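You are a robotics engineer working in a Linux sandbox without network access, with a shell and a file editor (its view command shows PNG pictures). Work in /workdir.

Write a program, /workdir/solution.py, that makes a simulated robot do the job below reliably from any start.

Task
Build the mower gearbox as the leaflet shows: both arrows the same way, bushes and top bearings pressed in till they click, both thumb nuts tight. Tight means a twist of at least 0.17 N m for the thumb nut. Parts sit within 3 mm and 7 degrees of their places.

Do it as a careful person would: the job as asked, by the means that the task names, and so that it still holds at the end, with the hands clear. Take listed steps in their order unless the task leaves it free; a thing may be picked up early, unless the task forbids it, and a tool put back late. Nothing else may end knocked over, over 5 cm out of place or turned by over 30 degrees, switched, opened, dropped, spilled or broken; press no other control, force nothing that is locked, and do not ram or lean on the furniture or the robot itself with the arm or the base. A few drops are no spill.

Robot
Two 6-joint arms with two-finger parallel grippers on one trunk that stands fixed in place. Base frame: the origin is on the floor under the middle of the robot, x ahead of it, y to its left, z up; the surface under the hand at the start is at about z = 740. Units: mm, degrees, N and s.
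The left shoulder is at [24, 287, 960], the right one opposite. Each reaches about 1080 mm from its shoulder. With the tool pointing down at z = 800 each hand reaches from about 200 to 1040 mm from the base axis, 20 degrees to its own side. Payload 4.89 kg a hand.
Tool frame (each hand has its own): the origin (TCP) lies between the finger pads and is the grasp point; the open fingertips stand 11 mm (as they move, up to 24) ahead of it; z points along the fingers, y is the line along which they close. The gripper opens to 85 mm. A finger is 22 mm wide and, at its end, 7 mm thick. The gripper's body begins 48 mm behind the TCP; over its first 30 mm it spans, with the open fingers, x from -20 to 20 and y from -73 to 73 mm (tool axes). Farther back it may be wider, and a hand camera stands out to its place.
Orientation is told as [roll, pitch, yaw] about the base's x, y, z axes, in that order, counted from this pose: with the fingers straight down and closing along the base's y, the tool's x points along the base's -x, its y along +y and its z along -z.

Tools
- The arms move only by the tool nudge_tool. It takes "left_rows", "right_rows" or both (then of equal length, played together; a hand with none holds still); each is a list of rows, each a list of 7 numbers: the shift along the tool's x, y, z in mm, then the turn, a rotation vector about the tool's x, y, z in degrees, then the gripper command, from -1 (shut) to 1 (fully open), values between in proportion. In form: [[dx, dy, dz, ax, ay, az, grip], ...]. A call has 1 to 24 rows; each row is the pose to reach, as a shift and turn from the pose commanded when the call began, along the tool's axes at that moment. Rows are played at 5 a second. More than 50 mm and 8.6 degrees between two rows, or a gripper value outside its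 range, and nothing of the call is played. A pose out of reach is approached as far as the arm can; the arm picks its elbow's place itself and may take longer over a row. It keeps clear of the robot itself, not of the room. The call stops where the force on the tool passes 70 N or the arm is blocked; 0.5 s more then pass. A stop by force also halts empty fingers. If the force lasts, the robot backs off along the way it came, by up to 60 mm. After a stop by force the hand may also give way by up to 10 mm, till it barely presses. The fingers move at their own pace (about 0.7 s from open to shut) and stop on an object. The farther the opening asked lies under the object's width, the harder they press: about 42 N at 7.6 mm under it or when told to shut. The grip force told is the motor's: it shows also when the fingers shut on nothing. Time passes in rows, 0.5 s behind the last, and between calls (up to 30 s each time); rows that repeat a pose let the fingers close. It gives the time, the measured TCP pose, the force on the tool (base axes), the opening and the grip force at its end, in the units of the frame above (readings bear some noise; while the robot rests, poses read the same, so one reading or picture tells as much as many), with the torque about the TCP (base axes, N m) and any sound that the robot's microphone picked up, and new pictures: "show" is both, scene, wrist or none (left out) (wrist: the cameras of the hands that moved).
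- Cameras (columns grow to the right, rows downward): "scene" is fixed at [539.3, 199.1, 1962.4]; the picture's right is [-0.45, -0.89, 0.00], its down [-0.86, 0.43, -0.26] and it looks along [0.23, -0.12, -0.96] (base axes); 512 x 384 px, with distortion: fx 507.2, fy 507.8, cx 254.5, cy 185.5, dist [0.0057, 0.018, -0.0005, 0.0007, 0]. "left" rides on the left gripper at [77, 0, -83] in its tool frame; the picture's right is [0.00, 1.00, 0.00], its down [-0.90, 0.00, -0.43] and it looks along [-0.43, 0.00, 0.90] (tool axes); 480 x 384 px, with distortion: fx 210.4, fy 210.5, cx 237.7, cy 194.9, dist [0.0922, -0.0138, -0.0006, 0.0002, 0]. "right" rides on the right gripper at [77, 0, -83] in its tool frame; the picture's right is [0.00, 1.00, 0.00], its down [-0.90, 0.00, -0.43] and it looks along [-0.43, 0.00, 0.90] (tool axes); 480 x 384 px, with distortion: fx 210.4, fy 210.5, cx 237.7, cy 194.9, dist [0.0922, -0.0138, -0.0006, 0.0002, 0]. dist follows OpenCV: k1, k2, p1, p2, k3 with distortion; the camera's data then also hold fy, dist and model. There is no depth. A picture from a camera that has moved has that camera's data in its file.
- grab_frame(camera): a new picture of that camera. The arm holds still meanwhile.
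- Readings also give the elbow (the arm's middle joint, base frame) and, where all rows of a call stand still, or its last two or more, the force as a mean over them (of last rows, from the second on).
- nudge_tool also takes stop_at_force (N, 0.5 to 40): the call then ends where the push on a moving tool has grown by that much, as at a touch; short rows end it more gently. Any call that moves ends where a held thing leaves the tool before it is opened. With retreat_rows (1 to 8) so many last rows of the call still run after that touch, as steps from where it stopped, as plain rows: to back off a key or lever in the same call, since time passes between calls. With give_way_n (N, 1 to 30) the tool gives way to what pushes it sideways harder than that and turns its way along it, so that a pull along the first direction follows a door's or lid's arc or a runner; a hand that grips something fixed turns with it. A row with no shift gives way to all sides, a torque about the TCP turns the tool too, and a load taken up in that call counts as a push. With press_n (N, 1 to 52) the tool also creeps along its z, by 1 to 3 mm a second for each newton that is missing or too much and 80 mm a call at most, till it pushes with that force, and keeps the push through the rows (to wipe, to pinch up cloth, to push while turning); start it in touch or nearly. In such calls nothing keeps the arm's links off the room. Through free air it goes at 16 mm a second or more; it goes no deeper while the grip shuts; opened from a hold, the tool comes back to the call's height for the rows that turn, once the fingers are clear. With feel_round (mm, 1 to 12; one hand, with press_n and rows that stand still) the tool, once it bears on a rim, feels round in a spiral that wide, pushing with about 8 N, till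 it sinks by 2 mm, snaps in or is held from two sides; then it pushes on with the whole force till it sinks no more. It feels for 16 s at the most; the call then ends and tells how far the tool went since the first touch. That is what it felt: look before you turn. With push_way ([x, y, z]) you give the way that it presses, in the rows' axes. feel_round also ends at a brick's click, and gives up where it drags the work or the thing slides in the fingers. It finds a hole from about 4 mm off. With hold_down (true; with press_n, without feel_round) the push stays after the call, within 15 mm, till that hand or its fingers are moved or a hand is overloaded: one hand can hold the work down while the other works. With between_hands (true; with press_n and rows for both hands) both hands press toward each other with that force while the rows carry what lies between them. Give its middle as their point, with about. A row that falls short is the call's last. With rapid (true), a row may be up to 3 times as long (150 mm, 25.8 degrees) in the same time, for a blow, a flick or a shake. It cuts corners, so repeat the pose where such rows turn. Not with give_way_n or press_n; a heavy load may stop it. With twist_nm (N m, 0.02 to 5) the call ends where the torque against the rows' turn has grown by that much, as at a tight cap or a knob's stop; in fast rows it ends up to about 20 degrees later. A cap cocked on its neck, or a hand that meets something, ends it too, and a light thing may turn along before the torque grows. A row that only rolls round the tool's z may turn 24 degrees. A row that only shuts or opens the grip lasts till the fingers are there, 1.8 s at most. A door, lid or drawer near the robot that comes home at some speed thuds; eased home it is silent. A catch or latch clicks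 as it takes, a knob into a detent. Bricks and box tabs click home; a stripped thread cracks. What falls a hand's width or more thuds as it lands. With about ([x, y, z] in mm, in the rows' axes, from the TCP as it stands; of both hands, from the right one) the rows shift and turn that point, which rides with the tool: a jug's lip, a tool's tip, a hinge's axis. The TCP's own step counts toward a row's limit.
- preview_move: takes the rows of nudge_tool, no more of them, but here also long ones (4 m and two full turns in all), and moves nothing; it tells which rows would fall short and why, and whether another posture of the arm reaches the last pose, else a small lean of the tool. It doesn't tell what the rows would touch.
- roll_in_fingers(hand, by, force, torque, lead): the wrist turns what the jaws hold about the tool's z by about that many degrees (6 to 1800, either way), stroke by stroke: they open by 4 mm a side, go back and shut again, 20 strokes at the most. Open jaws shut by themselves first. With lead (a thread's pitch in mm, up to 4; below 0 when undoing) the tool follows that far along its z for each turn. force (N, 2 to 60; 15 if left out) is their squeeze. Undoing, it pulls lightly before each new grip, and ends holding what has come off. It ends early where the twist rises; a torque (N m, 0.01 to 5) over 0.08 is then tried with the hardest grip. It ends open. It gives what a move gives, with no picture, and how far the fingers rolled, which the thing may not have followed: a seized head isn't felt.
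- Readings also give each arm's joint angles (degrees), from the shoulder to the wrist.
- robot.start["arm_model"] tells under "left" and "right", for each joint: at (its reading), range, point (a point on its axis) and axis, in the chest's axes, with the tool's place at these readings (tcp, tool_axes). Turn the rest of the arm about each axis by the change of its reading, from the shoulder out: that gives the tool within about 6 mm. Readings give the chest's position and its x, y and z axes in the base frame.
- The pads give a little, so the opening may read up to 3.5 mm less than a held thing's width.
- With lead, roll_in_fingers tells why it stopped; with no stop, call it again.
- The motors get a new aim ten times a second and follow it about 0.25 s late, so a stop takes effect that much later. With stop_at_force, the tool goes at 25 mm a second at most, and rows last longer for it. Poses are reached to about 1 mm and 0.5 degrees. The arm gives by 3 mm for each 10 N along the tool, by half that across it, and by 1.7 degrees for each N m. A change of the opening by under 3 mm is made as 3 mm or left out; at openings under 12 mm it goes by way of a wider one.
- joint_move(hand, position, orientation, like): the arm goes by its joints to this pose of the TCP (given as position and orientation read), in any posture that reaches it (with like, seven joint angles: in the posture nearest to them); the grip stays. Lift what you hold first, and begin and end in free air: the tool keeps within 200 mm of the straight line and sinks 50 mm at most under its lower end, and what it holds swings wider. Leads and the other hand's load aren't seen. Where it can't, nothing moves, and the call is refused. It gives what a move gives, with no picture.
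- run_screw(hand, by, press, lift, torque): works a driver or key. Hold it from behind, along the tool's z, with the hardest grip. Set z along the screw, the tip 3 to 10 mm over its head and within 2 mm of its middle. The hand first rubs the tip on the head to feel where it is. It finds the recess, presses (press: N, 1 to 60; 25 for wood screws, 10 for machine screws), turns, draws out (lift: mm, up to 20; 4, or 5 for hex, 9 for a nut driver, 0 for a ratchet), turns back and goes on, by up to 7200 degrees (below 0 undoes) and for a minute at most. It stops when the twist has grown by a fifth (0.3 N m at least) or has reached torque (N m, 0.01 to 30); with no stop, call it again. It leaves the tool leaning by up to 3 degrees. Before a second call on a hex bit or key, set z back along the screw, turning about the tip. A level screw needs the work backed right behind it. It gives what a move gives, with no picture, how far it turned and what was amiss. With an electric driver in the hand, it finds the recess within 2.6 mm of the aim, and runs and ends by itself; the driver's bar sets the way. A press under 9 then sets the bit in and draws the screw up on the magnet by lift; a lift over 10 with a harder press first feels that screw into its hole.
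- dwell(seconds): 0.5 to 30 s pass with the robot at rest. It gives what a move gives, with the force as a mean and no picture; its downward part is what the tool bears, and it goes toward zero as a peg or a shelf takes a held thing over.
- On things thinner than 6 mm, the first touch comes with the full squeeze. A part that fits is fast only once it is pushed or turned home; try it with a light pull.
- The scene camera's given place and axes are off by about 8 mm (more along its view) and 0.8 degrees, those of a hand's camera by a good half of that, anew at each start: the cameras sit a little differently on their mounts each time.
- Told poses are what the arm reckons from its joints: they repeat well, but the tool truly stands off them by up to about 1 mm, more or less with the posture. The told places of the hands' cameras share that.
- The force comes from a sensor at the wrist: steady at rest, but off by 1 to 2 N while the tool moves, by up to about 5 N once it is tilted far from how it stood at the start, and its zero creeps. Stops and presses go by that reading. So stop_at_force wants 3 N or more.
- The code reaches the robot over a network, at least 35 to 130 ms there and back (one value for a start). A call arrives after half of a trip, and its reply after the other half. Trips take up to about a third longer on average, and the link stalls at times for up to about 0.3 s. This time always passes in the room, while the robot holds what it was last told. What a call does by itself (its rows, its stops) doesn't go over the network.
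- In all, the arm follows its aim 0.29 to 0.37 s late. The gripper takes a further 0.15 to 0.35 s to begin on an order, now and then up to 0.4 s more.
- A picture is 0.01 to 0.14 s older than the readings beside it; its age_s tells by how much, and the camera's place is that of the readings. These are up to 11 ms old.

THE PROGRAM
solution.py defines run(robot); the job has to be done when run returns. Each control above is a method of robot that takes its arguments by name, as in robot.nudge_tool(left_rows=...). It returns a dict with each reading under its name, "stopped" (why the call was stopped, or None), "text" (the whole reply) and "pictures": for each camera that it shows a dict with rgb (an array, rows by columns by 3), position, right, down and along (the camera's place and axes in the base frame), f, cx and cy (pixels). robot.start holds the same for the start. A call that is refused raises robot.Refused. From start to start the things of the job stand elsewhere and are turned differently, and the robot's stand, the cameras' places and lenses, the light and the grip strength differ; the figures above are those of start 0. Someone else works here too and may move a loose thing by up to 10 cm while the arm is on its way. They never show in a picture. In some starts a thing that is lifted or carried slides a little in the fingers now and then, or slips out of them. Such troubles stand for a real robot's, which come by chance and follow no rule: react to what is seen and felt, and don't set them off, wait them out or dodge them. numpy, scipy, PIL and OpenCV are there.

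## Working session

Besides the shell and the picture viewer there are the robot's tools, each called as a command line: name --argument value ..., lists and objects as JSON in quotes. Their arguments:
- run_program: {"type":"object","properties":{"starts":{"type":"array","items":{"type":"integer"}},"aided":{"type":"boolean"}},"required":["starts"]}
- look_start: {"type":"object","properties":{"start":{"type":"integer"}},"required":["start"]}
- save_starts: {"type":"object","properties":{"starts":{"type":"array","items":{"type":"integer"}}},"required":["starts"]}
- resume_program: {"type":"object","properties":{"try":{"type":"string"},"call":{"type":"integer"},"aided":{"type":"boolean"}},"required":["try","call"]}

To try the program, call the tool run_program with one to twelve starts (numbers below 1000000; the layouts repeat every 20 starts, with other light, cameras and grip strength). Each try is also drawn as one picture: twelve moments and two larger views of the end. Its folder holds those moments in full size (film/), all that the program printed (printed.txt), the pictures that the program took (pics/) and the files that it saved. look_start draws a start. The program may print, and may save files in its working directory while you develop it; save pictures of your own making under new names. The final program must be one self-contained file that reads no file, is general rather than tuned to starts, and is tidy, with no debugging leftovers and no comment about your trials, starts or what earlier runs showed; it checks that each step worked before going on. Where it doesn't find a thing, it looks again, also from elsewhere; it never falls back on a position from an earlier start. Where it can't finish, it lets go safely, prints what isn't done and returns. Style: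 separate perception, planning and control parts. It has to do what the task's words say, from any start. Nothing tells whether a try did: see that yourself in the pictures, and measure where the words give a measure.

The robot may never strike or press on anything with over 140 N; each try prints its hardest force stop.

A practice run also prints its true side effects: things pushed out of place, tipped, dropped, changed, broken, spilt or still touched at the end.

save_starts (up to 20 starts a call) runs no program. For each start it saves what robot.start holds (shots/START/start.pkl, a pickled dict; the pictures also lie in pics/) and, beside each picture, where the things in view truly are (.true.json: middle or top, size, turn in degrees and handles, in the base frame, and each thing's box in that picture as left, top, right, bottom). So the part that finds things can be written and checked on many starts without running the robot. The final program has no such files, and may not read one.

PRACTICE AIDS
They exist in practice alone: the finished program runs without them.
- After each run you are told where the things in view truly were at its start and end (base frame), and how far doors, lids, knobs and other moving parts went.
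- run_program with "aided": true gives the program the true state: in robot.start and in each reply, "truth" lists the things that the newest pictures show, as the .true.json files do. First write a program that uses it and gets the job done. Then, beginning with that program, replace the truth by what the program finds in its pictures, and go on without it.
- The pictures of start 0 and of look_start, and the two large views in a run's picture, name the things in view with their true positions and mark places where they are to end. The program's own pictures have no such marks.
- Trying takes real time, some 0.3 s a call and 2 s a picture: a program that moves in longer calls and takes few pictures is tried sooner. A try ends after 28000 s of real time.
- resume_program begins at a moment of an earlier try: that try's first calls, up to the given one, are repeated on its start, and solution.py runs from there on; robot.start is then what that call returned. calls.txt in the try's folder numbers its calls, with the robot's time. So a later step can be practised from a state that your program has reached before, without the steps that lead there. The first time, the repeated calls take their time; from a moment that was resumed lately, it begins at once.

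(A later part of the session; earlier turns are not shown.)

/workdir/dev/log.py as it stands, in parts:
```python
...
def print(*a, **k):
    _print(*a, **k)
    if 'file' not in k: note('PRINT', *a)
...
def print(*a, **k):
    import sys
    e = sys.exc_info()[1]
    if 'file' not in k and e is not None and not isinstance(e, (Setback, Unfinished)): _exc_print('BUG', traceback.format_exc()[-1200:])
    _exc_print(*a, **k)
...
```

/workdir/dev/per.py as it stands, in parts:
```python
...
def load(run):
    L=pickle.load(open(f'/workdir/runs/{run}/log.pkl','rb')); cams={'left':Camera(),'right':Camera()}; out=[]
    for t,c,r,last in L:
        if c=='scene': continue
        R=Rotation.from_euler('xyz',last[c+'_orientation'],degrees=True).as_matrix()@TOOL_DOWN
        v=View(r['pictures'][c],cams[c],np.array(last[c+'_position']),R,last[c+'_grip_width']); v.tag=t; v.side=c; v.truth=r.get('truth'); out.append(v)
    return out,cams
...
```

```bash
cd /workdir; for d in runs/049_start106 runs/049_start110; do echo == $d; grep -n -A3 -E "pressed" $d/notes.txt | cut -c1-170 | head -60; grep -n "PRINT" $d/notes.txt; done
```

```text
== runs/049_start106
23:[136 232]   pressed True 25.43 F [-5.4  2.9 21.4] w 14.3
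24-[137 234]      rise 15.8 went 4.1 F 21.4 -> -0.7 aim off [0. 0. 0.]
25-[139 237]      rise 32 went 32.1 F -0.7 -> -0.9 aim off [ 0.07  0.   -0.1 ]
26-[139 237] STEP bush cpu 30
--
37:[167 284]   pressed True 25.52 F [-5.7  4.3 31.6] w 13.9
38-[168 286]      rise 21.4 went 4.0 F 31.6 -> -0.6 aim off [0. 0. 0.]
39-[170 288]      rise 32 went 32.6 F -0.3 -> -1.1 aim off [ 0.17  0.4  -0.43]
40-[170 288] STEP bush cpu 31
--
49:[195 337]   pressed True 26.42 F [-3.  -2.1 22.9] w 13.6
50-[196 338]      rise 16.6 went 4.8 F 22.9 -> -0.7 aim off [0. 0. 0.]
51-[198 341]      rise 32 went 32.0 F -0.7 -> -0.6 aim off [-0.1   0.03 -0.03]
52-[198 341] STEP dowel cpu 32
--
178:[556 1319]   pressed True 83.61 F [-8.7 -5.2 42.8] w 13.3
179-[557 1321]    !! right nudge_tool [738.3, 24.6, 852.0] [-0.4, 0.9, -0.9] 15.0 [] stopped in row 5 (right hand): the held thing left the tool []
180-[558 1322]      rise 27.5 went 27.8 F 42.8 -> -1.3 aim off [-0.05  0.1  -0.13]
181-[560 1326]      rise 32 went 31.7 F -1.2 -> -1.2 aim off [ 0.33 -0.13  0.23]
--
191:[584 1367]   pressed True 82.93 F [-2.9  0.4 29.7] w 14.3
192-[585 1369]      rise 20.3 went 3.5 F 29.7 -> -1.0 aim off [0. 0. 0.]
193-[587 1372]      rise 32 went 31.1 F -0.6 -> -1.0 aim off [-0.13 -0.17  0.33]
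194-[587 1372] STEP top bearing cpu 67
--
205:[616 1422]   pressed True 83.62 F [-3.1 -1.6 22.2] w 13.9
206-[617 1423]      rise 16.2 went 4.2 F 22.2 -> -0.8 aim off [0. 0. 0.]
207-[619 1426]      rise 32 went 31.9 F -0.8 -> -1.3 aim off [-0.03 -0.13  0.07]
208-[619 1426] STEP pulley cpu 68
63:[225 394] PRINT dowel: something stands in the way of the dowel
71:[249 436] PRINT dowel: the fingers did not find the dowel
126:[415 747] PRINT small gear: the small gear has slipped out of the fingers
215:[636 1455] PRINT The gearbox is built.
216:[637 1459] PRINT clock 1459.0 cpu 70
== runs/049_start110
28:[148 263]   pressed True 26.02 F [-2.3  3.2 22.5] w 14.0
29-[149 264]      rise 16.4 went 5.2 F 22.5 -> -0.4 aim off [0. 0. 0.]
30-[151 268]      rise 32 went 31.9 F -0.4 -> -0.3 aim off [0.17 0.   0.  ]
31-[151 268] STEP bush cpu 33
--
40:[174 308]   pressed True 25.92 F [-4.3  2.9 22.4] w 13.7
41-[175 309]      rise 16.3 went 5.5 F 22.4 -> -0.2 aim off [0. 0. 0.]
42-[177 312]      rise 32 went 32.2 F -0.1 -> -0.3 aim off [ 0.17  0.07 -0.13]
43-[177 312] STEP bush cpu 35
--
52:[201 352]   pressed True 26.02 F [-5.2  5.2 32.9] w 14.0
53-[202 354]      rise 22.1 went 5.2 F 32.9 -> 0.2 aim off [0. 0. 0.]
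54-[204 356]      rise 32 went 32.3 F 0.0 -> 0.0 aim off [ 0.17 -0.1  -0.23]
55-[204 356] STEP dowel cpu 36
--
188:[605 1431]   pressed True 83.12 F [-5.6  1.9 20.8] w 13.7
189-[606 1432]      rise 15.4 went 4.8 F 20.8 -> -0.1 aim off [0. 0. 0.]
190-[608 1435]      rise 32 went 32.1 F -0.4 -> -0.3 aim off [ 0.13 -0.07 -0.07]
191-[608 1435] STEP top bearing cpu 75
--
207:[661 1543]   pressed True 82.83 F [-7.3 -5.4 33. ] w 14.4
208-[662 1545]      rise 22.2 went 4.2 F 33.0 -> -0.3 aim off [0. 0. 0.]
209-[664 1547]      rise 32 went 32.3 F -0.4 -> -0.6 aim off [-0.07 -0.13 -0.3 ]
210-[664 1547] STEP top bearing cpu 90
--
219:[687 1587]   pressed True 83.02 F [-3.3 -1.5 19.8] w 13.7
220-[688 1588]      rise 14.9 went 2.5 F 19.8 -> 0.1 aim off [0. 0. 0.]
221-[690 1591]      rise 32 went 32.8 F 0.4 -> -0.3 aim off [ 0.43  0.1  -0.57]
222-[690 1591] STEP pulley cpu 91
62:[220 385] PRINT dowel: the dowel has slipped out of the fingers
76:[280 507] PRINT dowel: the dowel is not where it was
196:[622 1459] PRINT top bearing: the fingers did not find the top bearing
229:[708 1625] PRINT The gearbox is built.
230:[709 1629] PRINT clock 1629.3 cpu 92
```

View /workdir/runs/049_start110/film.png

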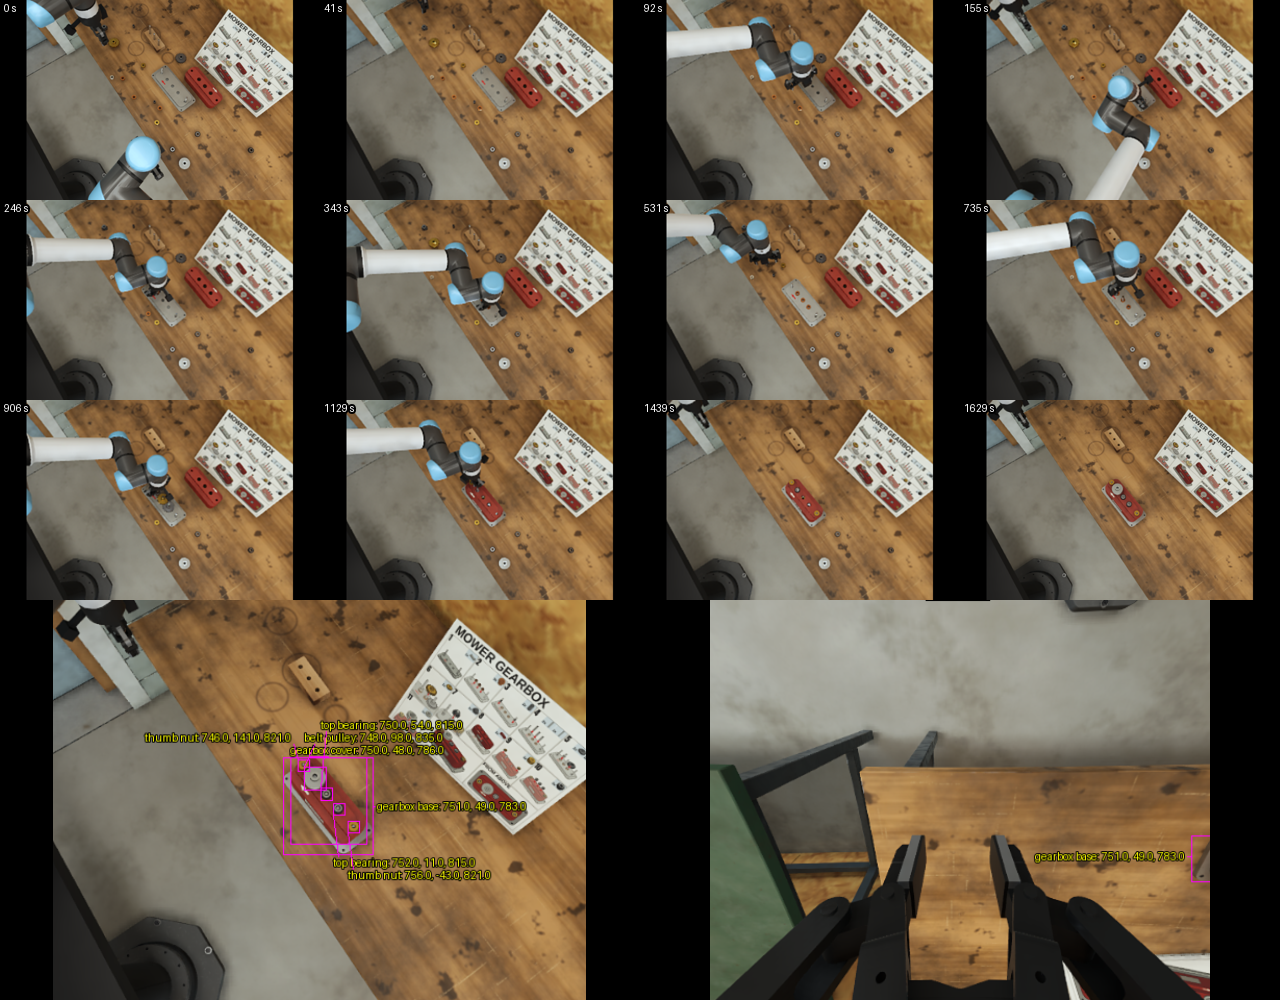

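```bash
cd /workdir; cat src/*.py > solution.py; python3 -m py_compile solution.py && md5sum solution.py; cp solution.py tmp/final_050.py; rm -rf tmp/src_050; cp -r src tmp/src_050; wc -l solution.py; grep -nE "open\(|pickle|truth|imwrite|\.save\(" solution.py
```

```text
1b554ab04ed6f1493e7edef9f0340abd  solution.py
2664 solution.py
```

run_program --starts '[111,112,113,114,115,116,117,118,119,130,142,146]'

```text
start 111: the program ran to its end; ended at 1255 s after 516 calls; force stops 0; side effects: none; picture: runs/050_start111/film.png
truly, at the start (base frame, mm): gearbox base middle [718.0, 4.0, 783.0], turned 173.0 degrees; long shaft middle [852.0, 286.0, 793.0], turned -130.0 degrees; short shaft middle [826.0, 255.0, 783.0], turned -130.0 degrees; short shaft middle [800.0, 225.0, 783.0], turned -130.0 degrees; gear spacer middle [805.0, 384.0, 746.0], turned 41.0 degrees; large gear middle [750.0, 125.0, 752.0], turned 31.0 degrees; double gear middle [854.0, 130.0, 756.0], turned 168.0 degrees; small gear middle [698.0, 277.0, 750.0], turned 143.0 degrees; gearbox cover middle [909.0, -395.0, 768.0], turned 110.0 degrees; hollow dowel middle [950.0, 273.0, 751.0], turned 53.0 degrees; hollow dowel middle [770.0, -104.0, 751.0], turned -180.0 degrees; belt pulley middle [661.0, -504.0, 751.0], turned 7.0 degrees; bronze bush middle [678.0, 117.0, 749.0], turned -25.0 degrees; bronze bush middle [911.0, -34.0, 749.0], turned -103.0 degrees; bronze bush middle [811.0, 444.0, 749.0], turned -151.0 degrees; top bearing middle [673.0, -335.0, 748.0], turned 45.0 degrees
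truly, at the end (base frame, mm): gearbox base middle [719.0, 5.0, 783.0], turned 173.0 degrees; small gear middle [767.0, -1.0, 788.0], turned 137.0 degrees; gearbox cover middle [720.0, 5.0, 786.0], turned 173.0 degrees; belt pulley middle [768.0, -1.0, 835.0], turned 5.0 degrees; top bearing middle [683.0, 10.0, 815.0], turned 43.0 degrees; top bearing middle [726.0, 4.0, 815.0], turned -155.0 degrees; thumb nut middle [627.0, 17.0, 821.0], turned 169.0 degrees; thumb nut middle [810.0, -6.0, 821.0], turned 96.0 degrees; shaft rack middle [826.0, 255.0, 754.0], turned -130.0 degrees
The gearbox is built.

start 112: the program ran to its end; ended at 1296 s after 568 calls; force stops 0; side effects: none; picture: runs/050_start112/film.png
truly, at the start (base frame, mm): gearbox base middle [912.0, -39.0, 783.0], turned -41.0 degrees; long shaft middle [921.0, 330.0, 793.0], turned -62.0 degrees; short shaft middle [940.0, 295.0, 783.0], turned -62.0 degrees; short shaft middle [958.0, 259.0, 783.0], turned -62.0 degrees; gear spacer middle [643.0, 419.0, 746.0], turned 99.0 degrees; large gear middle [821.0, 359.0, 752.0], turned 38.0 degrees; double gear middle [654.0, 103.0, 756.0], turned -164.0 degrees; small gear middle [734.0, 375.0, 750.0], turned -105.0 degrees; gearbox cover middle [940.0, -348.0, 768.0], turned 126.0 degrees; hollow dowel middle [770.0, 166.0, 751.0], turned -114.0 degrees; hollow dowel middle [764.0, 252.0, 751.0], turned 133.0 degrees; belt pulley middle [749.0, -490.0, 751.0], turned 171.0 degrees; bronze bush middle [732.0, -38.0, 749.0], turned 95.0 degrees; bronze bush middle [812.0, 190.0, 749.0], turned 7.0 degrees; bronze bush middle [715.0, 225.0, 749.0], turned -89.0 degrees; top bearing middle [658.0, -128.0, 748.0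], turned 59.0 degrees
truly, at the end (base frame, mm): gearbox base middle [769.0, 45.0, 783.0], turned -41.0 degrees; large gear middle [798.0, 21.0, 778.0], turned 36.0 degrees; double gear middle [765.0, 50.0, 782.0], turned 3.0 degrees; small gear middle [733.0, 77.0, 788.0], turned -122.0 degrees; gearbox cover middle [770.0, 45.0, 786.0], turned -41.0 degrees; belt pulley middle [733.0, 77.0, 835.0], turned 177.0 degrees; bronze bush middle [765.0, 49.0, 757.0], turned 96.0 degrees; bronze bush middle [797.0, 21.0, 757.0], turned 79.0 degrees; top bearing middle [798.0, 21.0, 815.0], turned 65.0 degrees; top bearing middle [765.0, 49.0, 815.0], turned -138.0 degrees; thumb nut middle [839.0, -15.0, 821.0], turned -123.0 degrees; thumb nut middle [700.0, 105.0, 821.0], turned 155.0 degrees
cover: the cover has slipped out of the fingers
The gearbox is built.

start 113: the program ran to its end; ended at 1760 s after 739 calls; force stops 0; side effects: none; picture: runs/050_start113/film.png
truly, at the start (base frame, mm): gearbox base middle [760.0, -94.0, 783.0], turned 88.0 degrees; long shaft middle [874.0, 190.0, 793.0], turned -110.0 degrees; short shaft middle [861.0, 152.0, 783.0], turned -110.0 degrees; short shaft middle [847.0, 115.0, 783.0], turned -110.0 degrees; gear spacer middle [632.0, 384.0, 746.0], turned 59.0 degrees; large gear middle [747.0, 87.0, 752.0], turned -157.0 degrees; double gear middle [759.0, 326.0, 756.0], turned -38.0 degrees; small gear middle [849.0, 363.0, 750.0], turned 46.0 degrees; gearbox cover middle [922.0, -415.0, 768.0], turned 26.0 degrees; hollow dowel middle [937.0, 304.0, 751.0], turned -145.0 degrees; hollow dowel middle [1007.0, -43.0, 751.0], turned 27.0 degrees; belt pulley middle [683.0, -473.0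, 751.0], turned -61.0 degrees; bronze bush middle [942.0, 223.0, 749.0], turned -152.0 degrees; bronze bush middle [659.0, 321.0, 749.0], turned -118.0 degrees; bronze bush middle [1001.0, 78.0, 749.0], turned -61.0 degrees; top bearing middle [891.0, -143.0, 748.0], turned -124.0 degrees
truly, at the end (base frame, mm): gearbox base middle [712.0, -84.0, 783.0], turned 88.0 degrees; small gear middle [711.0, -133.0, 788.0], turned -157.0 degrees; gearbox cover middle [712.0, -84.0, 786.0], turned 87.0 degrees; belt pulley middle [710.0, -134.0, 835.0], turned -61.0 degrees; top bearing middle [712.0, -90.0, 815.0], turned -77.0 degrees; top bearing middle [714.0, -47.0, 815.0], turned 161.0 degrees; thumb nut middle [716.0, 8.0, 821.0], turned 81.0 degrees; thumb nut middle [709.0, -176.0, 821.0], turned 63.0 degrees
short shaft: the short shaft has slipped out of the fingers
large gear: the large gear has slipped out of the fingers
small gear: the small gear has slipped out of the fingers
The gearbox is built.

start 114: the program ran to its end; ended at 1174 s after 598 calls; force stops 0; side effects: none; picture: runs/050_start114/film.png
truly, at the start (base frame, mm): gearbox base middle [870.0, 33.0, 783.0], turned -91.0 degrees; long shaft middle [919.0, 283.0, 793.0], turned -113.0 degrees; short shaft middle [904.0, 246.0, 783.0], turned -113.0 degrees; short shaft middle [888.0, 209.0, 783.0], turned -113.0 degrees; gear spacer middle [796.0, 308.0, 746.0], turned -152.0 degrees; large gear middle [815.0, 428.0, 752.0], turned -91.0 degrees; double gear middle [907.0, 376.0, 756.0], turned 152.0 degrees; small gear middle [624.0, 173.0, 750.0], turned -130.0 degrees; gearbox cover middle [942.0, -335.0, 768.0], turned 144.0 degrees; hollow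 dowel middle [613.0, 444.0, 751.0], turned -40.0 degrees; hollow dowel middle [698.0, 26.0, 751.0], turned -104.0 degrees; belt pulley middle [735.0, -151.0, 751.0], turned 84.0 degrees; bronze bush middle [1012.0, 125.0, 749.0], turned -37.0 degrees; bronze bush middle [690.0, 308.0, 749.0], turned -121.0 degrees; bronze bush middle [760.0, 351.0, 749.0], turned 92.0 degrees; top bearing middle [920.0, -143.0, 748.0], turned -63.0 degrees
truly, at the end (base frame, mm): gearbox base middle [769.0, 11.0, 783.0], turned -91.0 degrees; long shaft middle [770.0, 60.0, 794.0], turned 66.0 degrees; short shaft middle [769.0, 17.0, 784.0], turned -111.0 degrees; short shaft middle [768.0, -26.0, 784.0], turned 72.0 degrees; gear spacer middle [770.0, 59.0, 772.0], turned 21.0 degrees; large gear middle [769.0, -26.0, 778.0], turned -107.0 degrees; double gear middle [817.0, 177.0, 741.0], turned 133.0 degrees; small gear middle [624.0, 173.0, 750.0], turned -130.0 degrees; gearbox cover middle [942.0, -335.0, 768.0], turned 144.0 degrees; hollow dowel middle [771.0, 102.0, 758.0], turned -71.0 degrees; hollow dowel middle [767.0, -81.0, 758.0], turned -10.0 degrees; belt pulley middle [729.0, -175.0, 751.0], turned 77.0 degrees; bronze bush middle [770.0, 60.0, 757.0], turned -126.0 degrees; bronze bush middle [769.0, 17.0, 757.0], turned 87.0 degrees; top bearing middle [920.0, -143.0, 748.0], turned -63.0 degrees; top bearing middle [642.0, -75.0, 748.0], turned -23.0 degrees
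bush: the bush is not where it was
dowel: the dowel has slipped out of the fingers
spacer: the spacer has slipped out of the fingers
double gear: the double gear has slipped out of the fingers
double gear: the double gear is not down in its place
Stopped: the double gear cannot be found. Not done: double gear, small gear, cover, thumb nut, thumb nut, top bearing, top bearing, top bearing, pulley, check of the bearings.

start 115: the program ran to its end; ended at 1606 s after 693 calls; force stops 0; side effects: none; picture: runs/050_start115/film.png
truly, at the start (base frame, mm): gearbox base middle [839.0, -74.0, 783.0], turned -83.0 degrees; long shaft middle [905.0, 203.0, 793.0], turned -81.0 degrees; short shaft middle [911.0, 163.0, 783.0], turned -81.0 degrees; short shaft middle [918.0, 124.0, 783.0], turned -81.0 degrees; gear spacer middle [804.0, 219.0, 746.0], turned 48.0 degrees; large gear middle [706.0, -51.0, 752.0], turned -173.0 degrees; double gear middle [652.0, 216.0, 756.0], turned -6.0 degrees; small gear middle [730.0, 43.0, 750.0], turned -78.0 degrees; gearbox cover middle [864.0, -372.0, 768.0], turned -83.0 degrees; hollow dowel middle [952.0, -199.0, 751.0], turned 179.0 degrees; hollow dowel middle [950.0, 273.0, 751.0], turned 63.0 degrees; belt pulley middle [749.0, -352.0, 751.0], turned 76.0 degrees; bronze bush middle [762.0, 372.0, 749.0], turned 124.0 degrees; bronze bush middle [939.0, 55.0, 749.0], turned 160.0 degrees; bronze bush middle [666.0, 349.0, 749.0], turned -48.0 degrees; top bearing middle [1002.0, -162.0, 748.0], turned 17.0 degrees
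truly, at the end (base frame, mm): gearbox base middle [778.0, 7.0, 783.0], turned -83.0 degrees; long shaft middle [771.0, 55.0, 794.0], turned 127.0 degrees; short shaft middle [777.0, 12.0, 784.0], turned -47.0 degrees; short shaft middle [782.0, -31.0, 784.0], turned -33.0 degrees; gear spacer middle [771.0, 55.0, 772.0], turned -120.0 degrees; large gear middle [782.0, -31.0, 778.0], turned -172.0 degrees; double gear middle [777.0, 13.0, 782.0], turned -13.0 degrees; small gear middle [771.0, 55.0, 788.0], turned 33.0 degrees; gearbox cover middle [777.0, 6.0, 786.0], turned -83.0 degrees; hollow dowel middle [788.0, -85.0, 758.0], turned 15.0 degrees; hollow dowel middle [766.0, 98.0, 758.0], turned 60.0 degrees; belt pulley middle [770.0, 55.0, 835.0], turned 74.0 degrees; bronze bush middle [772.0, 55.0, 757.0], turned 43.0 degrees; top bearing middle [781.0, -31.0, 815.0], turned -104.0 degrees; top bearing middle [776.0, 12.0, 815.0], turned -123.0 degrees; thumb nut middle [767.0, 98.0, 821.0], turned 28.0 degrees
base: the fingers did not find the large gear
base: the dowel is not where it was
small gear: the small gear could not be taken where it lay
The gearbox is built.

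start 116: the program ran to its end; ended at 1406 s after 589 calls; force stops 0; side effects: none; picture: runs/050_start116/film.png
truly, at the start (base frame, mm): gearbox base middle [857.0, -84.0, 783.0], turned 135.0 degrees; long shaft middle [927.0, 283.0, 793.0], turned -83.0 degrees; short shaft middle [932.0, 243.0, 783.0], turned -83.0 degrees; short shaft middle [937.0, 204.0, 783.0], turned -83.0 degrees; gear spacer middle [828.0, 213.0, 746.0], turned -10.0 degrees; large gear middle [708.0, 145.0, 752.0], turned -15.0 degrees; double gear middle [667.0, 49.0, 756.0], turned -130.0 degrees; small gear middle [680.0, 382.0, 750.0], turned 56.0 degrees; gearbox cover middle [846.0, -346.0, 768.0], turned 61.0 degrees; hollow dowel middle [957.0, 112.0, 751.0], turned 142.0 degrees; hollow dowel middle [669.0, 330.0, 751.0], turned 148.0 degrees; belt pulley middle [684.0, -269.0, 751.0], turned 63.0 degrees; bronze bush middle [885.0, 110.0, 749.0], turned 64.0 degrees; bronze bush middle [769.0, 356.0, 749.0], turned 117.0 degrees; bronze bush middle [823.0, 125.0, 749.0], turned 6.0 degrees; top bearing middle [1013.0, -61.0, 748.0], turned 58.0 degrees
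truly, at the end (base frame, mm): gearbox base middle [744.0, -1.0, 783.0], turned 134.0 degrees; small gear middle [778.0, -36.0, 788.0], turned -141.0 degrees; gearbox cover middle [745.0, 0.0, 786.0], turned 134.0 degrees; belt pulley middle [779.0, -35.0, 835.0], turned 61.0 degrees; top bearing middle [719.0, 26.0, 815.0], turned 114.0 degrees; top bearing middle [749.0, -5.0, 815.0], turned -152.0 degrees; thumb nut middle [809.0, -67.0, 821.0], turned -57.0 degrees; thumb nut middle [680.0, 65.0, 821.0], turned -59.0 degrees
The gearbox is built.

start 117: the program ran to its end; ended at 1323 s after 547 calls; force stops 0; side effects: none; picture: runs/050_start117/film.png
truly, at the start (base frame, mm): gearbox base middle [741.0, 47.0, 783.0], turned 180.0 degrees; long shaft middle [918.0, 241.0, 793.0], turned -96.0 degrees; short shaft middle [914.0, 201.0, 783.0], turned -96.0 degrees; short shaft middle [910.0, 161.0, 783.0], turned -96.0 degrees; gear spacer middle [689.0, 200.0, 746.0], turned 33.0 degrees; large gear middle [1041.0, 175.0, 752.0], turned -37.0 degrees; double gear middle [766.0, 325.0, 756.0], turned -144.0 degrees; small gear middle [842.0, 178.0, 750.0], turned -35.0 degrees; gearbox cover middle [823.0, -345.0, 768.0], turned -22.0 degrees; hollow dowel middle [751.0, 136.0, 751.0], turned -81.0 degrees; hollow dowel middle [626.0, 294.0, 751.0], turned 118.0 degrees; belt pulley middle [735.0, -193.0, 751.0], turned 14.0 degrees; bronze bush middle [850.0, -75.0, 749.0], turned 134.0 degrees; bronze bush middle [907.0, -34.0, 749.0], turned -37.0 degrees; bronze bush middle [763.0, 458.0, 749.0], turned 179.0 degrees; top bearing middle [718.0, -120.0, 748.0], turned -52.0 degrees
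truly, at the end (base frame, mm): gearbox base middle [733.0, 21.0, 783.0], turned 180.0 degrees; small gear middle [782.0, 21.0, 788.0], turned -43.0 degrees; gearbox cover middle [734.0, 22.0, 786.0], turned 180.0 degrees; belt pulley middle [783.0, 21.0, 835.0], turned -159.0 degrees; top bearing middle [740.0, 21.0, 815.0], turned -10.0 degrees; top bearing middle [697.0, 22.0, 815.0], turned -76.0 degrees; thumb nut middle [641.0, 21.0, 821.0], turned -91.0 degrees; thumb nut middle [825.0, 20.0, 821.0], turned 98.0 degrees
The gearbox is built.

start 118: the program ran to its end; ended at 1561 s after 700 calls; force stops 0; side effects: none; picture: runs/050_start118/film.png
truly, at the start (base frame, mm): gearbox base middle [830.0, 50.0, 783.0], turned -90.0 degrees; long shaft middle [896.0, 365.0, 793.0], turned -91.0 degrees; short shaft middle [895.0, 325.0, 783.0], turned -91.0 degrees; short shaft middle [895.0, 285.0, 783.0], turned -91.0 degrees; gear spacer middle [728.0, 106.0, 746.0], turned 170.0 degrees; large gear middle [662.0, 167.0, 752.0], turned 154.0 degrees; double gear middle [752.0, 528.0, 756.0], turned 175.0 degrees; small gear middle [1040.0, 393.0, 750.0], turned 60.0 degrees; gearbox cover middle [942.0, -216.0, 768.0], turned 134.0 degrees; hollow dowel middle [686.0, 540.0, 751.0], turned -72.0 degrees; hollow dowel middle [963.0, 203.0, 751.0], turned -131.0 degrees; belt pulley middle [683.0, -249.0, 751.0], turned 70.0 degrees; bronze bush middle [763.0, 253.0, 749.0], turned 44.0 degrees; bronze bush middle [953.0, 85.0, 749.0], turned -22.0 degrees; bronze bush middle [823.0, 257.0, 749.0], turned 126.0 degrees; top bearing middle [724.0, -56.0, 748.0], turned -40.0 degrees
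truly, at the end (base frame, mm): gearbox base middle [770.0, 17.0, 783.0], turned -90.0 degrees; gearbox cover middle [771.0, 19.0, 786.0], turned -90.0 degrees; belt pulley middle [771.0, 68.0, 835.0], turned -24.0 degrees; top bearing middle [771.0, 25.0, 815.0], turned -168.0 degrees; top bearing middle [770.0, -18.0, 815.0], turned 113.0 degrees; thumb nut middle [771.0, 109.0, 821.0], turned -103.0 degrees; thumb nut middle [770.0, -75.0, 821.0], turned 179.0 degrees
cover: something has popped loose again
cover: something has popped loose again
cover: the cover does not go into its place
The gearbox is built.

start 119: the program ran to its end; ended at 1420 s after 608 calls; force stops 0; side effects: none; picture: runs/050_start119/film.png
truly, at the start (base frame, mm): gearbox base middle [862.0, -3.0, 783.0], turned 172.0 degrees; long shaft middle [817.0, 271.0, 793.0], turned -68.0 degrees; short shaft middle [832.0, 233.0, 783.0], turned -68.0 degrees; short shaft middle [846.0, 196.0, 783.0], turned -68.0 degrees; gear spacer middle [958.0, 274.0, 746.0], turned -66.0 degrees; large gear middle [728.0, 335.0, 752.0], turned -73.0 degrees; double gear middle [692.0, 508.0, 756.0], turned 174.0 degrees; small gear middle [884.0, 465.0, 750.0], turned 174.0 degrees; gearbox cover middle [998.0, -250.0, 768.0], turned -20.0 degrees; hollow dowel middle [677.0, 409.0, 751.0], turned -98.0 degrees; hollow dowel middle [794.0, 127.0, 751.0], turned 77.0 degrees; belt pulley middle [752.0, -395.0, 751.0], turned 177.0 degrees; bronze bush middle [915.0, 143.0, 749.0], turned 152.0 degrees; bronze bush middle [944.0, 221.0, 749.0], turned -80.0 degrees; bronze bush middle [875.0, 353.0, 749.0], turned -66.0 degrees; top bearing middle [828.0, -227.0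, 748.0], turned -30.0 degrees
truly, at the end (base frame, mm): gearbox base middle [750.0, 5.0, 783.0], turned 172.0 degrees; small gear middle [799.0, -2.0, 788.0], turned 82.0 degrees; gearbox cover middle [751.0, 5.0, 786.0], turned 172.0 degrees; belt pulley middle [800.0, -3.0, 835.0], turned -3.0 degrees; top bearing middle [757.0, 4.0, 815.0], turned 0.0 degrees; top bearing middle [714.0, 11.0, 815.0], turned 139.0 degrees; thumb nut middle [659.0, 19.0, 821.0], turned 15.0 degrees; thumb nut middle [841.0, -8.0, 821.0], turned -119.0 degrees
small gear: the small gear has slipped out of the fingers
The gearbox is built.

start 130: the program ran to its end; ended at 1485 s after 618 calls; force stops 0; side effects: none; picture: runs/050_start130/film.png
truly, at the start (base frame, mm): gearbox base middle [832.0, 83.0, 783.0], turned -87.0 degrees; long shaft middle [902.0, 388.0, 793.0], turned -91.0 degrees; short shaft middle [901.0, 348.0, 783.0], turned -91.0 degrees; short shaft middle [900.0, 308.0, 783.0], turned -91.0 degrees; gear spacer middle [612.0, 300.0, 746.0], turned -76.0 degrees; large gear middle [958.0, 191.0, 752.0], turned 13.0 degrees; double gear middle [719.0, 453.0, 756.0], turned 115.0 degrees; small gear middle [726.0, 564.0, 750.0], turned -42.0 degrees; gearbox cover middle [948.0, -2.0, 768.0], turned 92.0 degrees; hollow dowel middle [858.0, 481.0, 751.0], turned -83.0 degrees; hollow dowel middle [714.0, 73.0, 751.0], turned 18.0 degrees; belt pulley middle [664.0, -239.0, 751.0], turned -113.0 degrees; bronze bush middle [652.0, 263.0, 749.0], turned 130.0 degrees; bronze bush middle [646.0, 149.0, 749.0], turned -34.0 degrees; bronze bush middle [718.0, 33.0, 749.0], turned -178.0 degrees; top bearing middle [655.0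, -158.0, 748.0], turned -174.0 degrees
truly, at the end (base frame, mm): gearbox base middle [748.0, 47.0, 783.0], turned -87.0 degrees; gearbox cover middle [749.0, 47.0, 786.0], turned -87.0 degrees; belt pulley middle [746.0, 96.0, 835.0], turned 66.0 degrees; top bearing middle [746.0, 96.0, 815.0], turned -1.0 degrees; top bearing middle [751.0, 10.0, 815.0], turned 168.0 degrees; top bearing middle [748.0, 53.0, 815.0], turned 13.0 degrees; thumb nut middle [753.0, -45.0, 821.0], turned -55.0 degrees; thumb nut middle [744.0, 139.0, 821.0], turned -149.0 degrees
bush: the bush is not where it was
dowel: the fingers did not find the dowel
The gearbox is built.

start 142: the program ran to its end; ended at 1468 s after 643 calls; force stops 0; side effects: none; picture: runs/050_start142/film.png
truly, at the start (base frame, mm): gearbox base middle [932.0, -42.0, 783.0], turned 62.0 degrees; long shaft middle [930.0, 230.0, 793.0], turned -97.0 degrees; short shaft middle [925.0, 190.0, 783.0], turned -97.0 degrees; short shaft middle [920.0, 151.0, 783.0], turned -97.0 degrees; gear spacer middle [860.0, 245.0, 746.0], turned -55.0 degrees; large gear middle [689.0, 237.0, 752.0], turned 73.0 degrees; double gear middle [1046.0, 270.0, 756.0], turned -92.0 degrees; small gear middle [801.0, 184.0, 750.0], turned -154.0 degrees; gearbox cover middle [949.0, -367.0, 768.0], turned -67.0 degrees; hollow dowel middle [637.0, 117.0, 751.0], turned -95.0 degrees; hollow dowel middle [794.0, -22.0, 751.0], turned 149.0 degrees; belt pulley middle [738.0, -460.0, 751.0], turned 23.0 degrees; bronze bush middle [806.0, 262.0, 749.0], turned 129.0 degrees; bronze bush middle [794.0, 400.0, 749.0], turned 129.0 degrees; bronze bush middle [768.0, 326.0, 749.0], turned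 63.0 degrees; top bearing middle [783.0, 74.0, 748.0], turned 149.0 degrees
truly, at the end (base frame, mm): gearbox base middle [789.0, -56.0, 783.0], turned 60.0 degrees; short shaft middle [807.0, -24.0, 784.0], turned 59.0 degrees; large gear middle [807.0, -24.0, 778.0], turned 75.0 degrees; double gear middle [786.0, -61.0, 782.0], turned -53.0 degrees; small gear middle [765.0, -99.0, 788.0], turned -157.0 degrees; gearbox cover middle [789.0, -57.0, 786.0], turned 60.0 degrees; hollow dowel middle [834.0, 23.0, 758.0], turned 150.0 degrees; belt pulley middle [765.0, -100.0, 835.0], turned 24.0 degrees; top bearing middle [786.0, -62.0, 815.0], turned -86.0 degrees; top bearing middle [807.0, -25.0, 815.0], turned -172.0 degrees; thumb nut middle [834.0, 24.0, 821.0], turned 175.0 degrees; thumb nut middle [743.0, -136.0, 821.0], turned -169.0 degrees
base: the top bearing is not where it was
The gearbox is built.

start 146: the program ran to its end; ended at 1720 s after 759 calls; force stops 0; side effects: none; picture: runs/050_start146/film.png
truly, at the start (base frame, mm): gearbox base middle [838.0, -52.0, 783.0], turned -79.0 degrees; long shaft middle [955.0, 204.0, 793.0], turned -118.0 degrees; short shaft middle [936.0, 169.0, 783.0], turned -118.0 degrees; short shaft middle [918.0, 133.0, 783.0], turned -118.0 degrees; gear spacer middle [866.0, 319.0, 746.0], turned -118.0 degrees; large gear middle [722.0, 378.0, 752.0], turned -86.0 degrees; double gear middle [888.0, 400.0, 756.0], turned -97.0 degrees; small gear middle [639.0, 282.0, 750.0], turned 118.0 degrees; gearbox cover middle [933.0, -335.0, 768.0], turned 115.0 degrees; hollow dowel middle [806.0, 219.0, 751.0], turned -22.0 degrees; hollow dowel middle [976.0, -45.0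, 751.0], turned 76.0 degrees; belt pulley middle [692.0, -54.0, 751.0], turned 64.0 degrees; bronze bush middle [733.0, 223.0, 749.0], turned -163.0 degrees; bronze bush middle [983.0, -112.0, 749.0], turned 142.0 degrees; bronze bush middle [621.0, 86.0, 749.0], turned 105.0 degrees; top bearing middle [696.0, -168.0, 748.0], turned -24.0 degrees
truly, at the end (base frame, mm): gearbox base middle [748.0, -20.0, 783.0], turned -79.0 degrees; gearbox cover middle [748.0, -20.0, 786.0], turned -79.0 degrees; belt pulley middle [738.0, 27.0, 835.0], turned 4.0 degrees; top bearing middle [747.0, -14.0, 815.0], turned 138.0 degrees; top bearing middle [755.0, -57.0, 815.0], turned -37.0 degrees; thumb nut middle [766.0, -110.0, 821.0], turned 152.0 degrees; thumb nut middle [730.0, 70.0, 821.0], turned -165.0 degrees
bush: the bush has slipped out of the fingers
dowel: the dowel has slipped out of the fingers
cover: the cover has slipped out of the fingers
thumb nut: the thumb nut is not on its stud
thumb nut: the thumb nut is not on its stud
top bearing: the top bearing is not where it was
top bearing: the top bearing has slipped out of the fingers
The gearbox is built.
```

View /workdir/runs/050_start114/film.png

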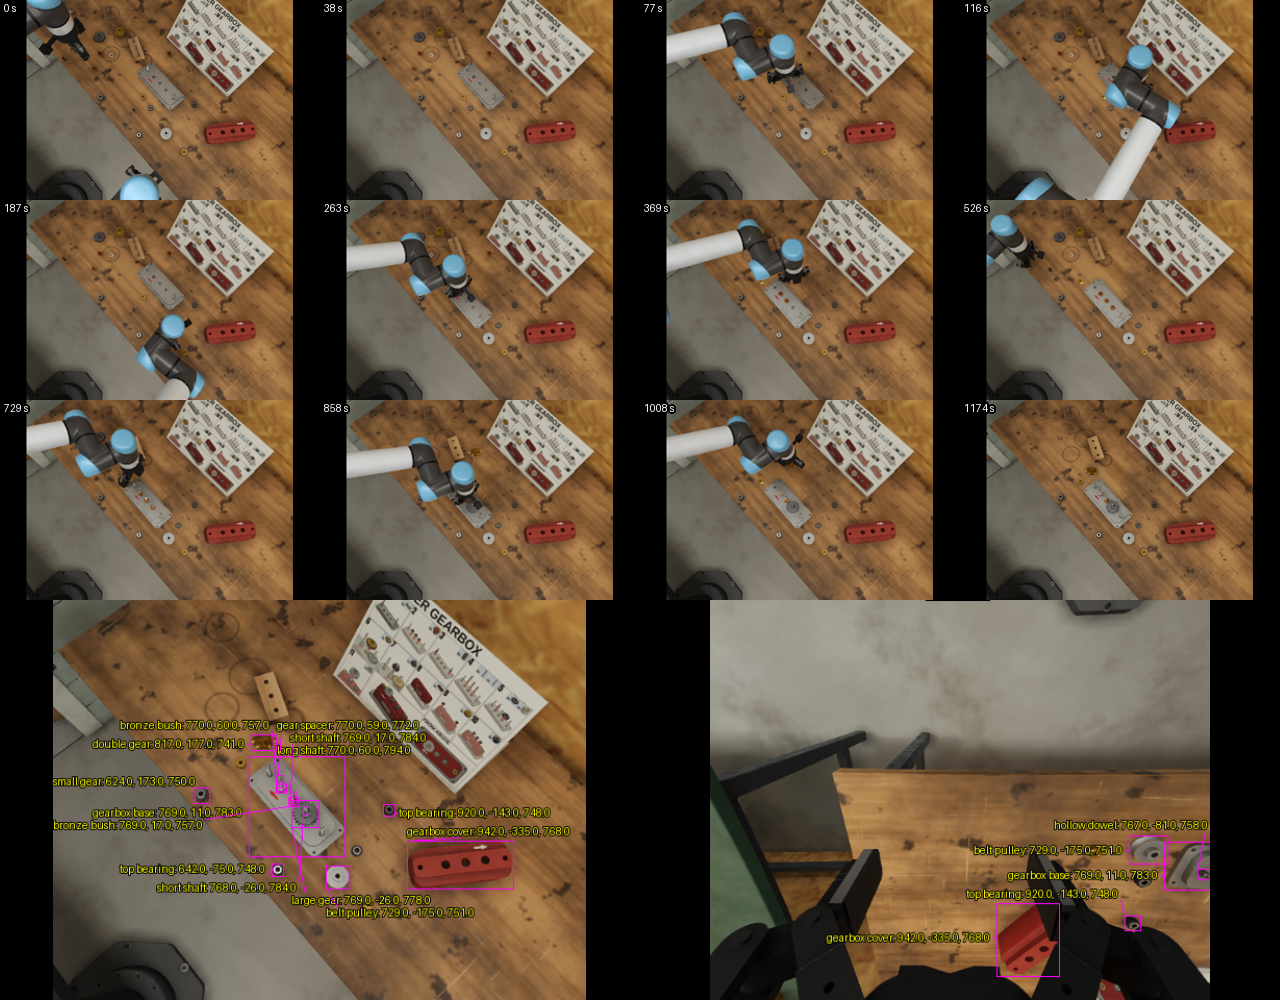

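```bash
cd /workdir; ls runs/050_start114 runs/050_start114/film; ls runs/050_start114/pics | tail -60; tail -150 runs/050_start114/calls.txt | cut -c1-200
```

```text
runs/050_start114:
calls.txt
film
film.png
pics
printed.txt
solution.py

runs/050_start114/film:
00_0s.png
01_38s.png
02_77s.png
03_116s.png
04_187s.png
05_263s.png
06_369s.png
07_526s.png
08_729s.png
09_858s.png
10_1008s.png
11_1174s.png
590_left.json
590_left.png
592_left.json
592_left.png
594_left.json
594_left.png
597_right.json
597_right.png
600_right.json
600_right.png
602_right.json
602_right.png
604_right.json
604_right.png
606_right.json
606_right.png
608_right.json
608_right.png
610_right.json
610_right.png
612_right.json
612_right.png
614_right.json
614_right.png
616_right.json
616_right.png
618_right.json
618_right.png
620_right.json
620_right.png
623_left.json
623_left.png
625_left.json
625_left.png
627_left.json
627_left.png
629_left.json
629_left.png
631_left.json
631_left.png
633_left.json
633_left.png
635_left.json
635_left.png
637_left.json
637_left.png
639_left.json
639_left.png
641_left.json
641_left.png
644_left.json
644_left.png
646_left.json
646_left.png
649_right.json
649_right.png
651_right.json
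651_right.png
653_right.json
653_right.png
449 824.7 s grab_frame
450 827.9 s nudge_tool
451 827.9 s grab_frame
452 830.2 s nudge_tool
453 832.3 s nudge_tool
454 833.8 s nudge_tool
455 835.8 s nudge_tool
456 841.6 s nudge_tool
457 843.0 s nudge_tool
458 844.7 s nudge_tool
459 845.8 s nudge_tool
460 846.9 s nudge_tool
461 848.6 s nudge_tool
462 853.1 s nudge_tool
463 854.8 s nudge_tool
464 856.7 s nudge_tool
465 858.1 s nudge_tool
466 859.9 s nudge_tool
467 861.5 s nudge_tool
468 863.8 s nudge_tool
469 865.1 s nudge_tool
470 866.6 s nudge_tool
471 866.7 s grab_frame
472 871.9 s nudge_tool
473 872.0 s grab_frame
474 874.9 s nudge_tool
475 875.0 s grab_frame
476 877.7 s nudge_tool
477 877.8 s grab_frame
478 906.4 s nudge_tool
479 907.5 s nudge_tool
480 909.9 s nudge_tool
481 910.0 s grab_frame
482 912.3 s nudge_tool
483 912.4 s grab_frame
484 914.7 s nudge_tool
485 914.8 s grab_frame
486 917.1 s nudge_tool
487 917.3 s grab_frame
488 920.6 s nudge_tool
489 920.7 s grab_frame
490 923.0 s nudge_tool
491 923.2 s grab_frame
492 925.5 s nudge_tool
493 925.6 s grab_frame
494 928.1 s nudge_tool
495 928.2 s grab_frame
496 930.5 s nudge_tool
497 930.6 s grab_frame
498 932.9 s nudge_tool
499 933.0 s grab_frame
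500 935.3 s nudge_tool
501 935.4 s grab_frame
502 937.7 s nudge_tool
503 937.8 s grab_frame
504 941.7 s nudge_tool
505 944.8 s nudge_tool
506 944.9 s grab_frame
507 947.2 s nudge_tool
508 947.3 s grab_frame
509 949.6 s nudge_tool
510 949.7 s grab_frame
511 952.0 s nudge_tool
512 952.0 s grab_frame
513 955.4 s nudge_tool
514 955.4 s grab_frame
515 957.7 s nudge_tool
516 957.8 s grab_frame
517 960.1 s nudge_tool
518 960.2 s grab_frame
519 962.5 s nudge_tool
520 962.6 s grab_frame
521 964.9 s nudge_tool
522 965.0 s grab_frame
523 967.3 s nudge_tool
524 967.4 s grab_frame
525 969.7 s nudge_tool
526 969.8 s grab_frame
527 972.2 s nudge_tool
528 972.3 s grab_frame
529 1007.8 s nudge_tool
530 1007.9 s grab_frame
531 1010.2 s nudge_tool
532 1010.3 s grab_frame
533 1014.4 s nudge_tool
534 1014.5 s grab_frame
535 1021.5 s nudge_tool
536 1021.6 s grab_frame
537 1024.5 s nudge_tool
538 1024.6 s grab_frame
539 1027.3 s nudge_tool
540 1027.4 s grab_frame
541 1056.1 s nudge_tool
542 1059.0 s nudge_tool
543 1059.1 s grab_frame
544 1061.4 s nudge_tool
545 1061.5 s grab_frame
546 1063.8 s nudge_tool
547 1063.9 s grab_frame
548 1066.2 s nudge_tool
549 1066.3 s grab_frame
550 1069.6 s nudge_tool
551 1069.7 s grab_frame
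552 1072.0 s nudge_tool
553 1072.1 s grab_frame
554 1074.4 s nudge_tool
555 1074.5 s grab_frame
556 1076.8 s nudge_tool
557 1076.9 s grab_frame
558 1079.2 s nudge_tool
559 1079.3 s grab_frame
560 1081.6 s nudge_tool
561 1081.7 s grab_frame
562 1084.0 s nudge_tool
563 1084.1 s grab_frame
564 1086.4 s nudge_tool
565 1086.5 s grab_frame
566 1090.6 s nudge_tool
567 1093.7 s nudge_tool
568 1093.7 s grab_frame
569 1096.0 s nudge_tool
570 1096.1 s grab_frame
571 1098.4 s nudge_tool
572 1098.5 s grab_frame
573 1100.8 s nudge_tool
574 1100.9 s grab_frame
575 1104.2 s nudge_tool
576 1104.3 s grab_frame
577 1106.7 s nudge_tool
578 1106.7 s grab_frame
579 1109.0 s nudge_tool
580 1109.1 s grab_frame
581 1111.4 s nudge_tool
582 1111.5 s grab_frame
583 1113.8 s nudge_tool
584 1113.9 s grab_frame
585 1116.2 s nudge_tool
586 1116.3 s grab_frame
587 1118.6 s nudge_tool
588 1118.6 s grab_frame
589 1120.9 s nudge_tool
590 1121.0 s grab_frame
591 1154.7 s nudge_tool
592 1159.4 s nudge_tool
593 1159.5 s grab_frame
594 1161.6 s nudge_tool
595 1161.7 s grab_frame
596 1167.5 s nudge_tool
597 1167.6 s grab_frame
598 1174.0 s nudge_tool
```

```bash
cd /workdir; cat > dev/crop114.py <<'E'
import json,glob,numpy as np,cv2
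P=np.array([817,177,745.])
out=[]
for f in sorted(glob.glob('runs/050_start114/pics/*.json'))[-75:]:
    j=json.load(open(f))
    if 'position' not in j: print(j.keys()); break
    d=P-np.array(j['position']); z=d@j['along']
    if z<=0: continue
    u=j['cx']+j['f']*(d@j['right'])/z; v=j['cy']+j['f']*(d@j['down'])/z
    if 40<u<440 and 40<v<344:
        im=cv2.imread(f[:-5]+'.png'); r=int(max(25,55*j['f']/z))
        c=im[max(0,int(v)-r):int(v)+r,max(0,int(u)-r):int(u)+r]
        c=cv2.resize(c,(300,300),interpolation=cv2.INTER_CUBIC); cv2.putText(c,f.split('/')[-1][:-5]+f' {z:.0f}',(3,15),0,.5,(0,255,255),1)
        out.append((z,c))
out=[c for z,c in sorted(out,key=lambda x:x[0])[:12]]
while len(out)%4: out.append(np.zeros((300,300,3),np.uint8))
cv2.imwrite('tmp/c114.png',np.vstack([np.hstack(out[i:i+4]) for i in range(0,len(out),4)]))
E
python3 dev/crop114.py; cat src/38_scout.py
```

```text
# ----------------------------------------------------------------------------------------------
# Control: looking
# ----------------------------------------------------------------------------------------------

SURVEY_SHIFTS = ((0, 0), (40, -80), (-35, 60))


class Scout:
    """Looks for things with the hands' cameras and keeps the scene up to date."""

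    def __init__(self, crew):
        self.crew, self.scene, self.arms = crew, crew.scene, crew.arms
        self.shifts, self.measured_by, self.reference = itertools.cycle(SURVEY_SHIFTS), None, None

    def survey(self):
        """Pictures of the whole bench, from other places each time."""
        shift, views = next(self.shifts), []
        for arm in self.arms[::-1]:
            own = [self.crew.look_from(arm, pose, FULL_OPENING) for pose in survey_poses(arm, shift)]
            if not arm.camera.wood.any():
                learn_wood(own)
            views += own
        return views

    def views_round(self, point):
        return [self.crew.look_from(arm, pose, FULL_OPENING) for arm, pose in plan_overviews(self.arms, point, self.scene.obstacles())]

    def close_ups(self, guess):
        looks = plan_overviews(self.arms, guess.middle, self.scene.obstacles(), close=True)
        return [self.crew.look_from(arm, pose, FULL_OPENING) for arm, pose in looks]

    def widening_looks(self, place):
        """Sets of pictures: first of a place, then of the whole bench."""
        for look in (partial(self.views_round, place + 20 * UP), self.survey) * 2:
            if views := look():
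                yield views

    def take_stock(self):
        """Finds the base, learns the cameras' mounts on it, and then finds everything else."""
        scene, views = self.scene, self.survey()
        base = find_body(views, base_outline, greyness, 12, BASE_HALF, (-12.0, -6.0, 0.0, 6.0, 12.0))
        if base is None:
            raise Setback('the base is not in sight')
        for arm in self.arms:
            own = [self.crew.look_from(arm, pose) for pose in calibration_poses(arm, np.r_[base.point(BODY_MIDDLE)[:2], BENCH_Z + DECK_TOP])]
            base = calibrate(own, base)
            if base is None:
                raise Setback(f'the {arm.side} camera gives no steady place for the base')
            views += own
        for view in views:
            view.mount(view.camera.error)
        scene.base, scene.leaflet, scene.bench_ends = base, find_leaflet(views, base), find_bench_ends(views)
        for arm in self.arms:
            arm.reach.bench_ends = scene.bench_ends
        self.add_missing(views)
        for _ in range(2):
            if scene.missing() or not scene.cover or not scene.rack:
                self.add_missing(self.survey())

    def add_missing(self, views):
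        scene = self.scene
        scene.cover = scene.cover or find_body(views, cover_outline, redness, COVER_SHOULDER, COVER_HALF)
        if not scene.rack and (rack := find_rack(views)):
            scene.rack = rack
            scene.loose += [Part(seat.kind, rack.point(x, 0, RACK_FLOOR)) for x, seat in zip(RACK_HOLES, SHAFT_SEATS)]
        scene.add_missing(find_rings(views))

    def confirm_part(self, part, grasp):
        """Measures a standing part from close by, and takes in what has changed round it."""
        view = self.crew.look_from(grasp.arm, grasp.look, grasp.hold.opening)
        foot = locate_part(view, part.kind, part.foot, 8)
        if foot is None:
            self.scene.doubted.append(part)
            raise Setback(f'the {part.kind.name} is not where it was')
        part.foot = foot
        self.scene.note_moved(find_rings([view]))

    def measure(self, body, arm, pose, opening=None):
        """Measures the base or the cover with this arm's camera."""
        scene, view = self.scene, self.crew.look_from(arm, pose, opening)
        frame = track_body(view, *((scene.gearbox_outline, scene.base) if body is BASE else (cover_outline, scene.cover)))
        if frame is None:
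            scene.doubted.append(body)
            raise Setback(f'the {body.name} is not where it was')
        setattr(scene, body.name, frame)
        if body is BASE:
            self.measured_by = arm
        return frame

    def take_reference(self, arm, yaw):
        """Takes a picture of the whole gearbox, against which a part that falls on it will show."""
        pose = arm.reach.nearest(sighting(self.scene.base.point(BODY_MIDDLE, 0, DECK_TOP), 300, yaw, 0, 14))
        look = partial(self.crew.look_from, arm, pose, FULL_OPENING)
        self.reference = look(), look

    def change(self):
        if self.reference:
            before, look_again = self.reference
            return Change(before, look_again())
        return None

    def settle_doubts(self):
        """Finds again whatever has been missed or dropped."""
        doubted = self.scene.doubted
        while doubted:
            thing = doubted[0]
            search = self.search_part if isinstance(thing, Part) else self.search_body
            search(thing)
            doubted[:] = [other for other in doubted if other is not thing]

    def search_body(self, body):
        scene = self.scene
        if body is COVER:
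            signs = cover_outline, redness, COVER_SHOULDER, COVER_HALF, (0.0, 9.0, 18.0)
        elif scene.covered:
            signs = scene.gearbox_outline, redness, DECK_TOP + COVER_SHOULDER, COVER_HALF
        else:
            signs = scene.gearbox_outline, greyness, 12, BASE_HALF
        last = getattr(scene, body.name) or scene.base
        for views in self.widening_looks(last.place):
            if frame := find_body(views, *signs):
                raised = frame.place[2] > BENCH_Z + 4
                setattr(scene, body.name, frame if raised else Frame(np.r_[frame.place[:2], BENCH_Z], frame.yaw))
                self.measured_by = None
                return
        raise Unfinished(f'the {body.name} cannot be found')

    def search_part(self, part):
        """Finds a part that may have moved or fallen over, and how it lies. The longer it takes, the less sure a sighting need be."""
        scene, change, found = self.scene, self.change(), []
        for sure, views in zip((1.05, 0.85, 0.75, 0.65), self.widening_looks(part.foot)):
            if part.kind in SHAFTS and scene.rack:
                scene.move_rack(track_rack(views, scene.rack) or scene.rack)
            ground = scene.ground(part, change)
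            guesses = [guess.part for guess in find_strays(views, part.kind, part.foot, ground)]
            scene.suspected = guesses[:4] + ground.perches * (part.kind in SHAFTS)
            for guess in [guess for guess in guesses if not any(alike(guess, each.part) for each in found)][:2]:
                close = self.close_ups(guess)
                found.append(examine(close if len(close) > 1 else close + views, guess, ground))
                if found[-1].score > 1.05:
                    break
            best = max(found, key=lambda sighting: sighting.score, default=None)
            if best and best.score > sure:
                part.settle_as(best.part)
                scene.suspected = []
                return
        scene.loose.remove(part)
        raise Unfinished(f'the {part.kind.name} cannot be found')
```

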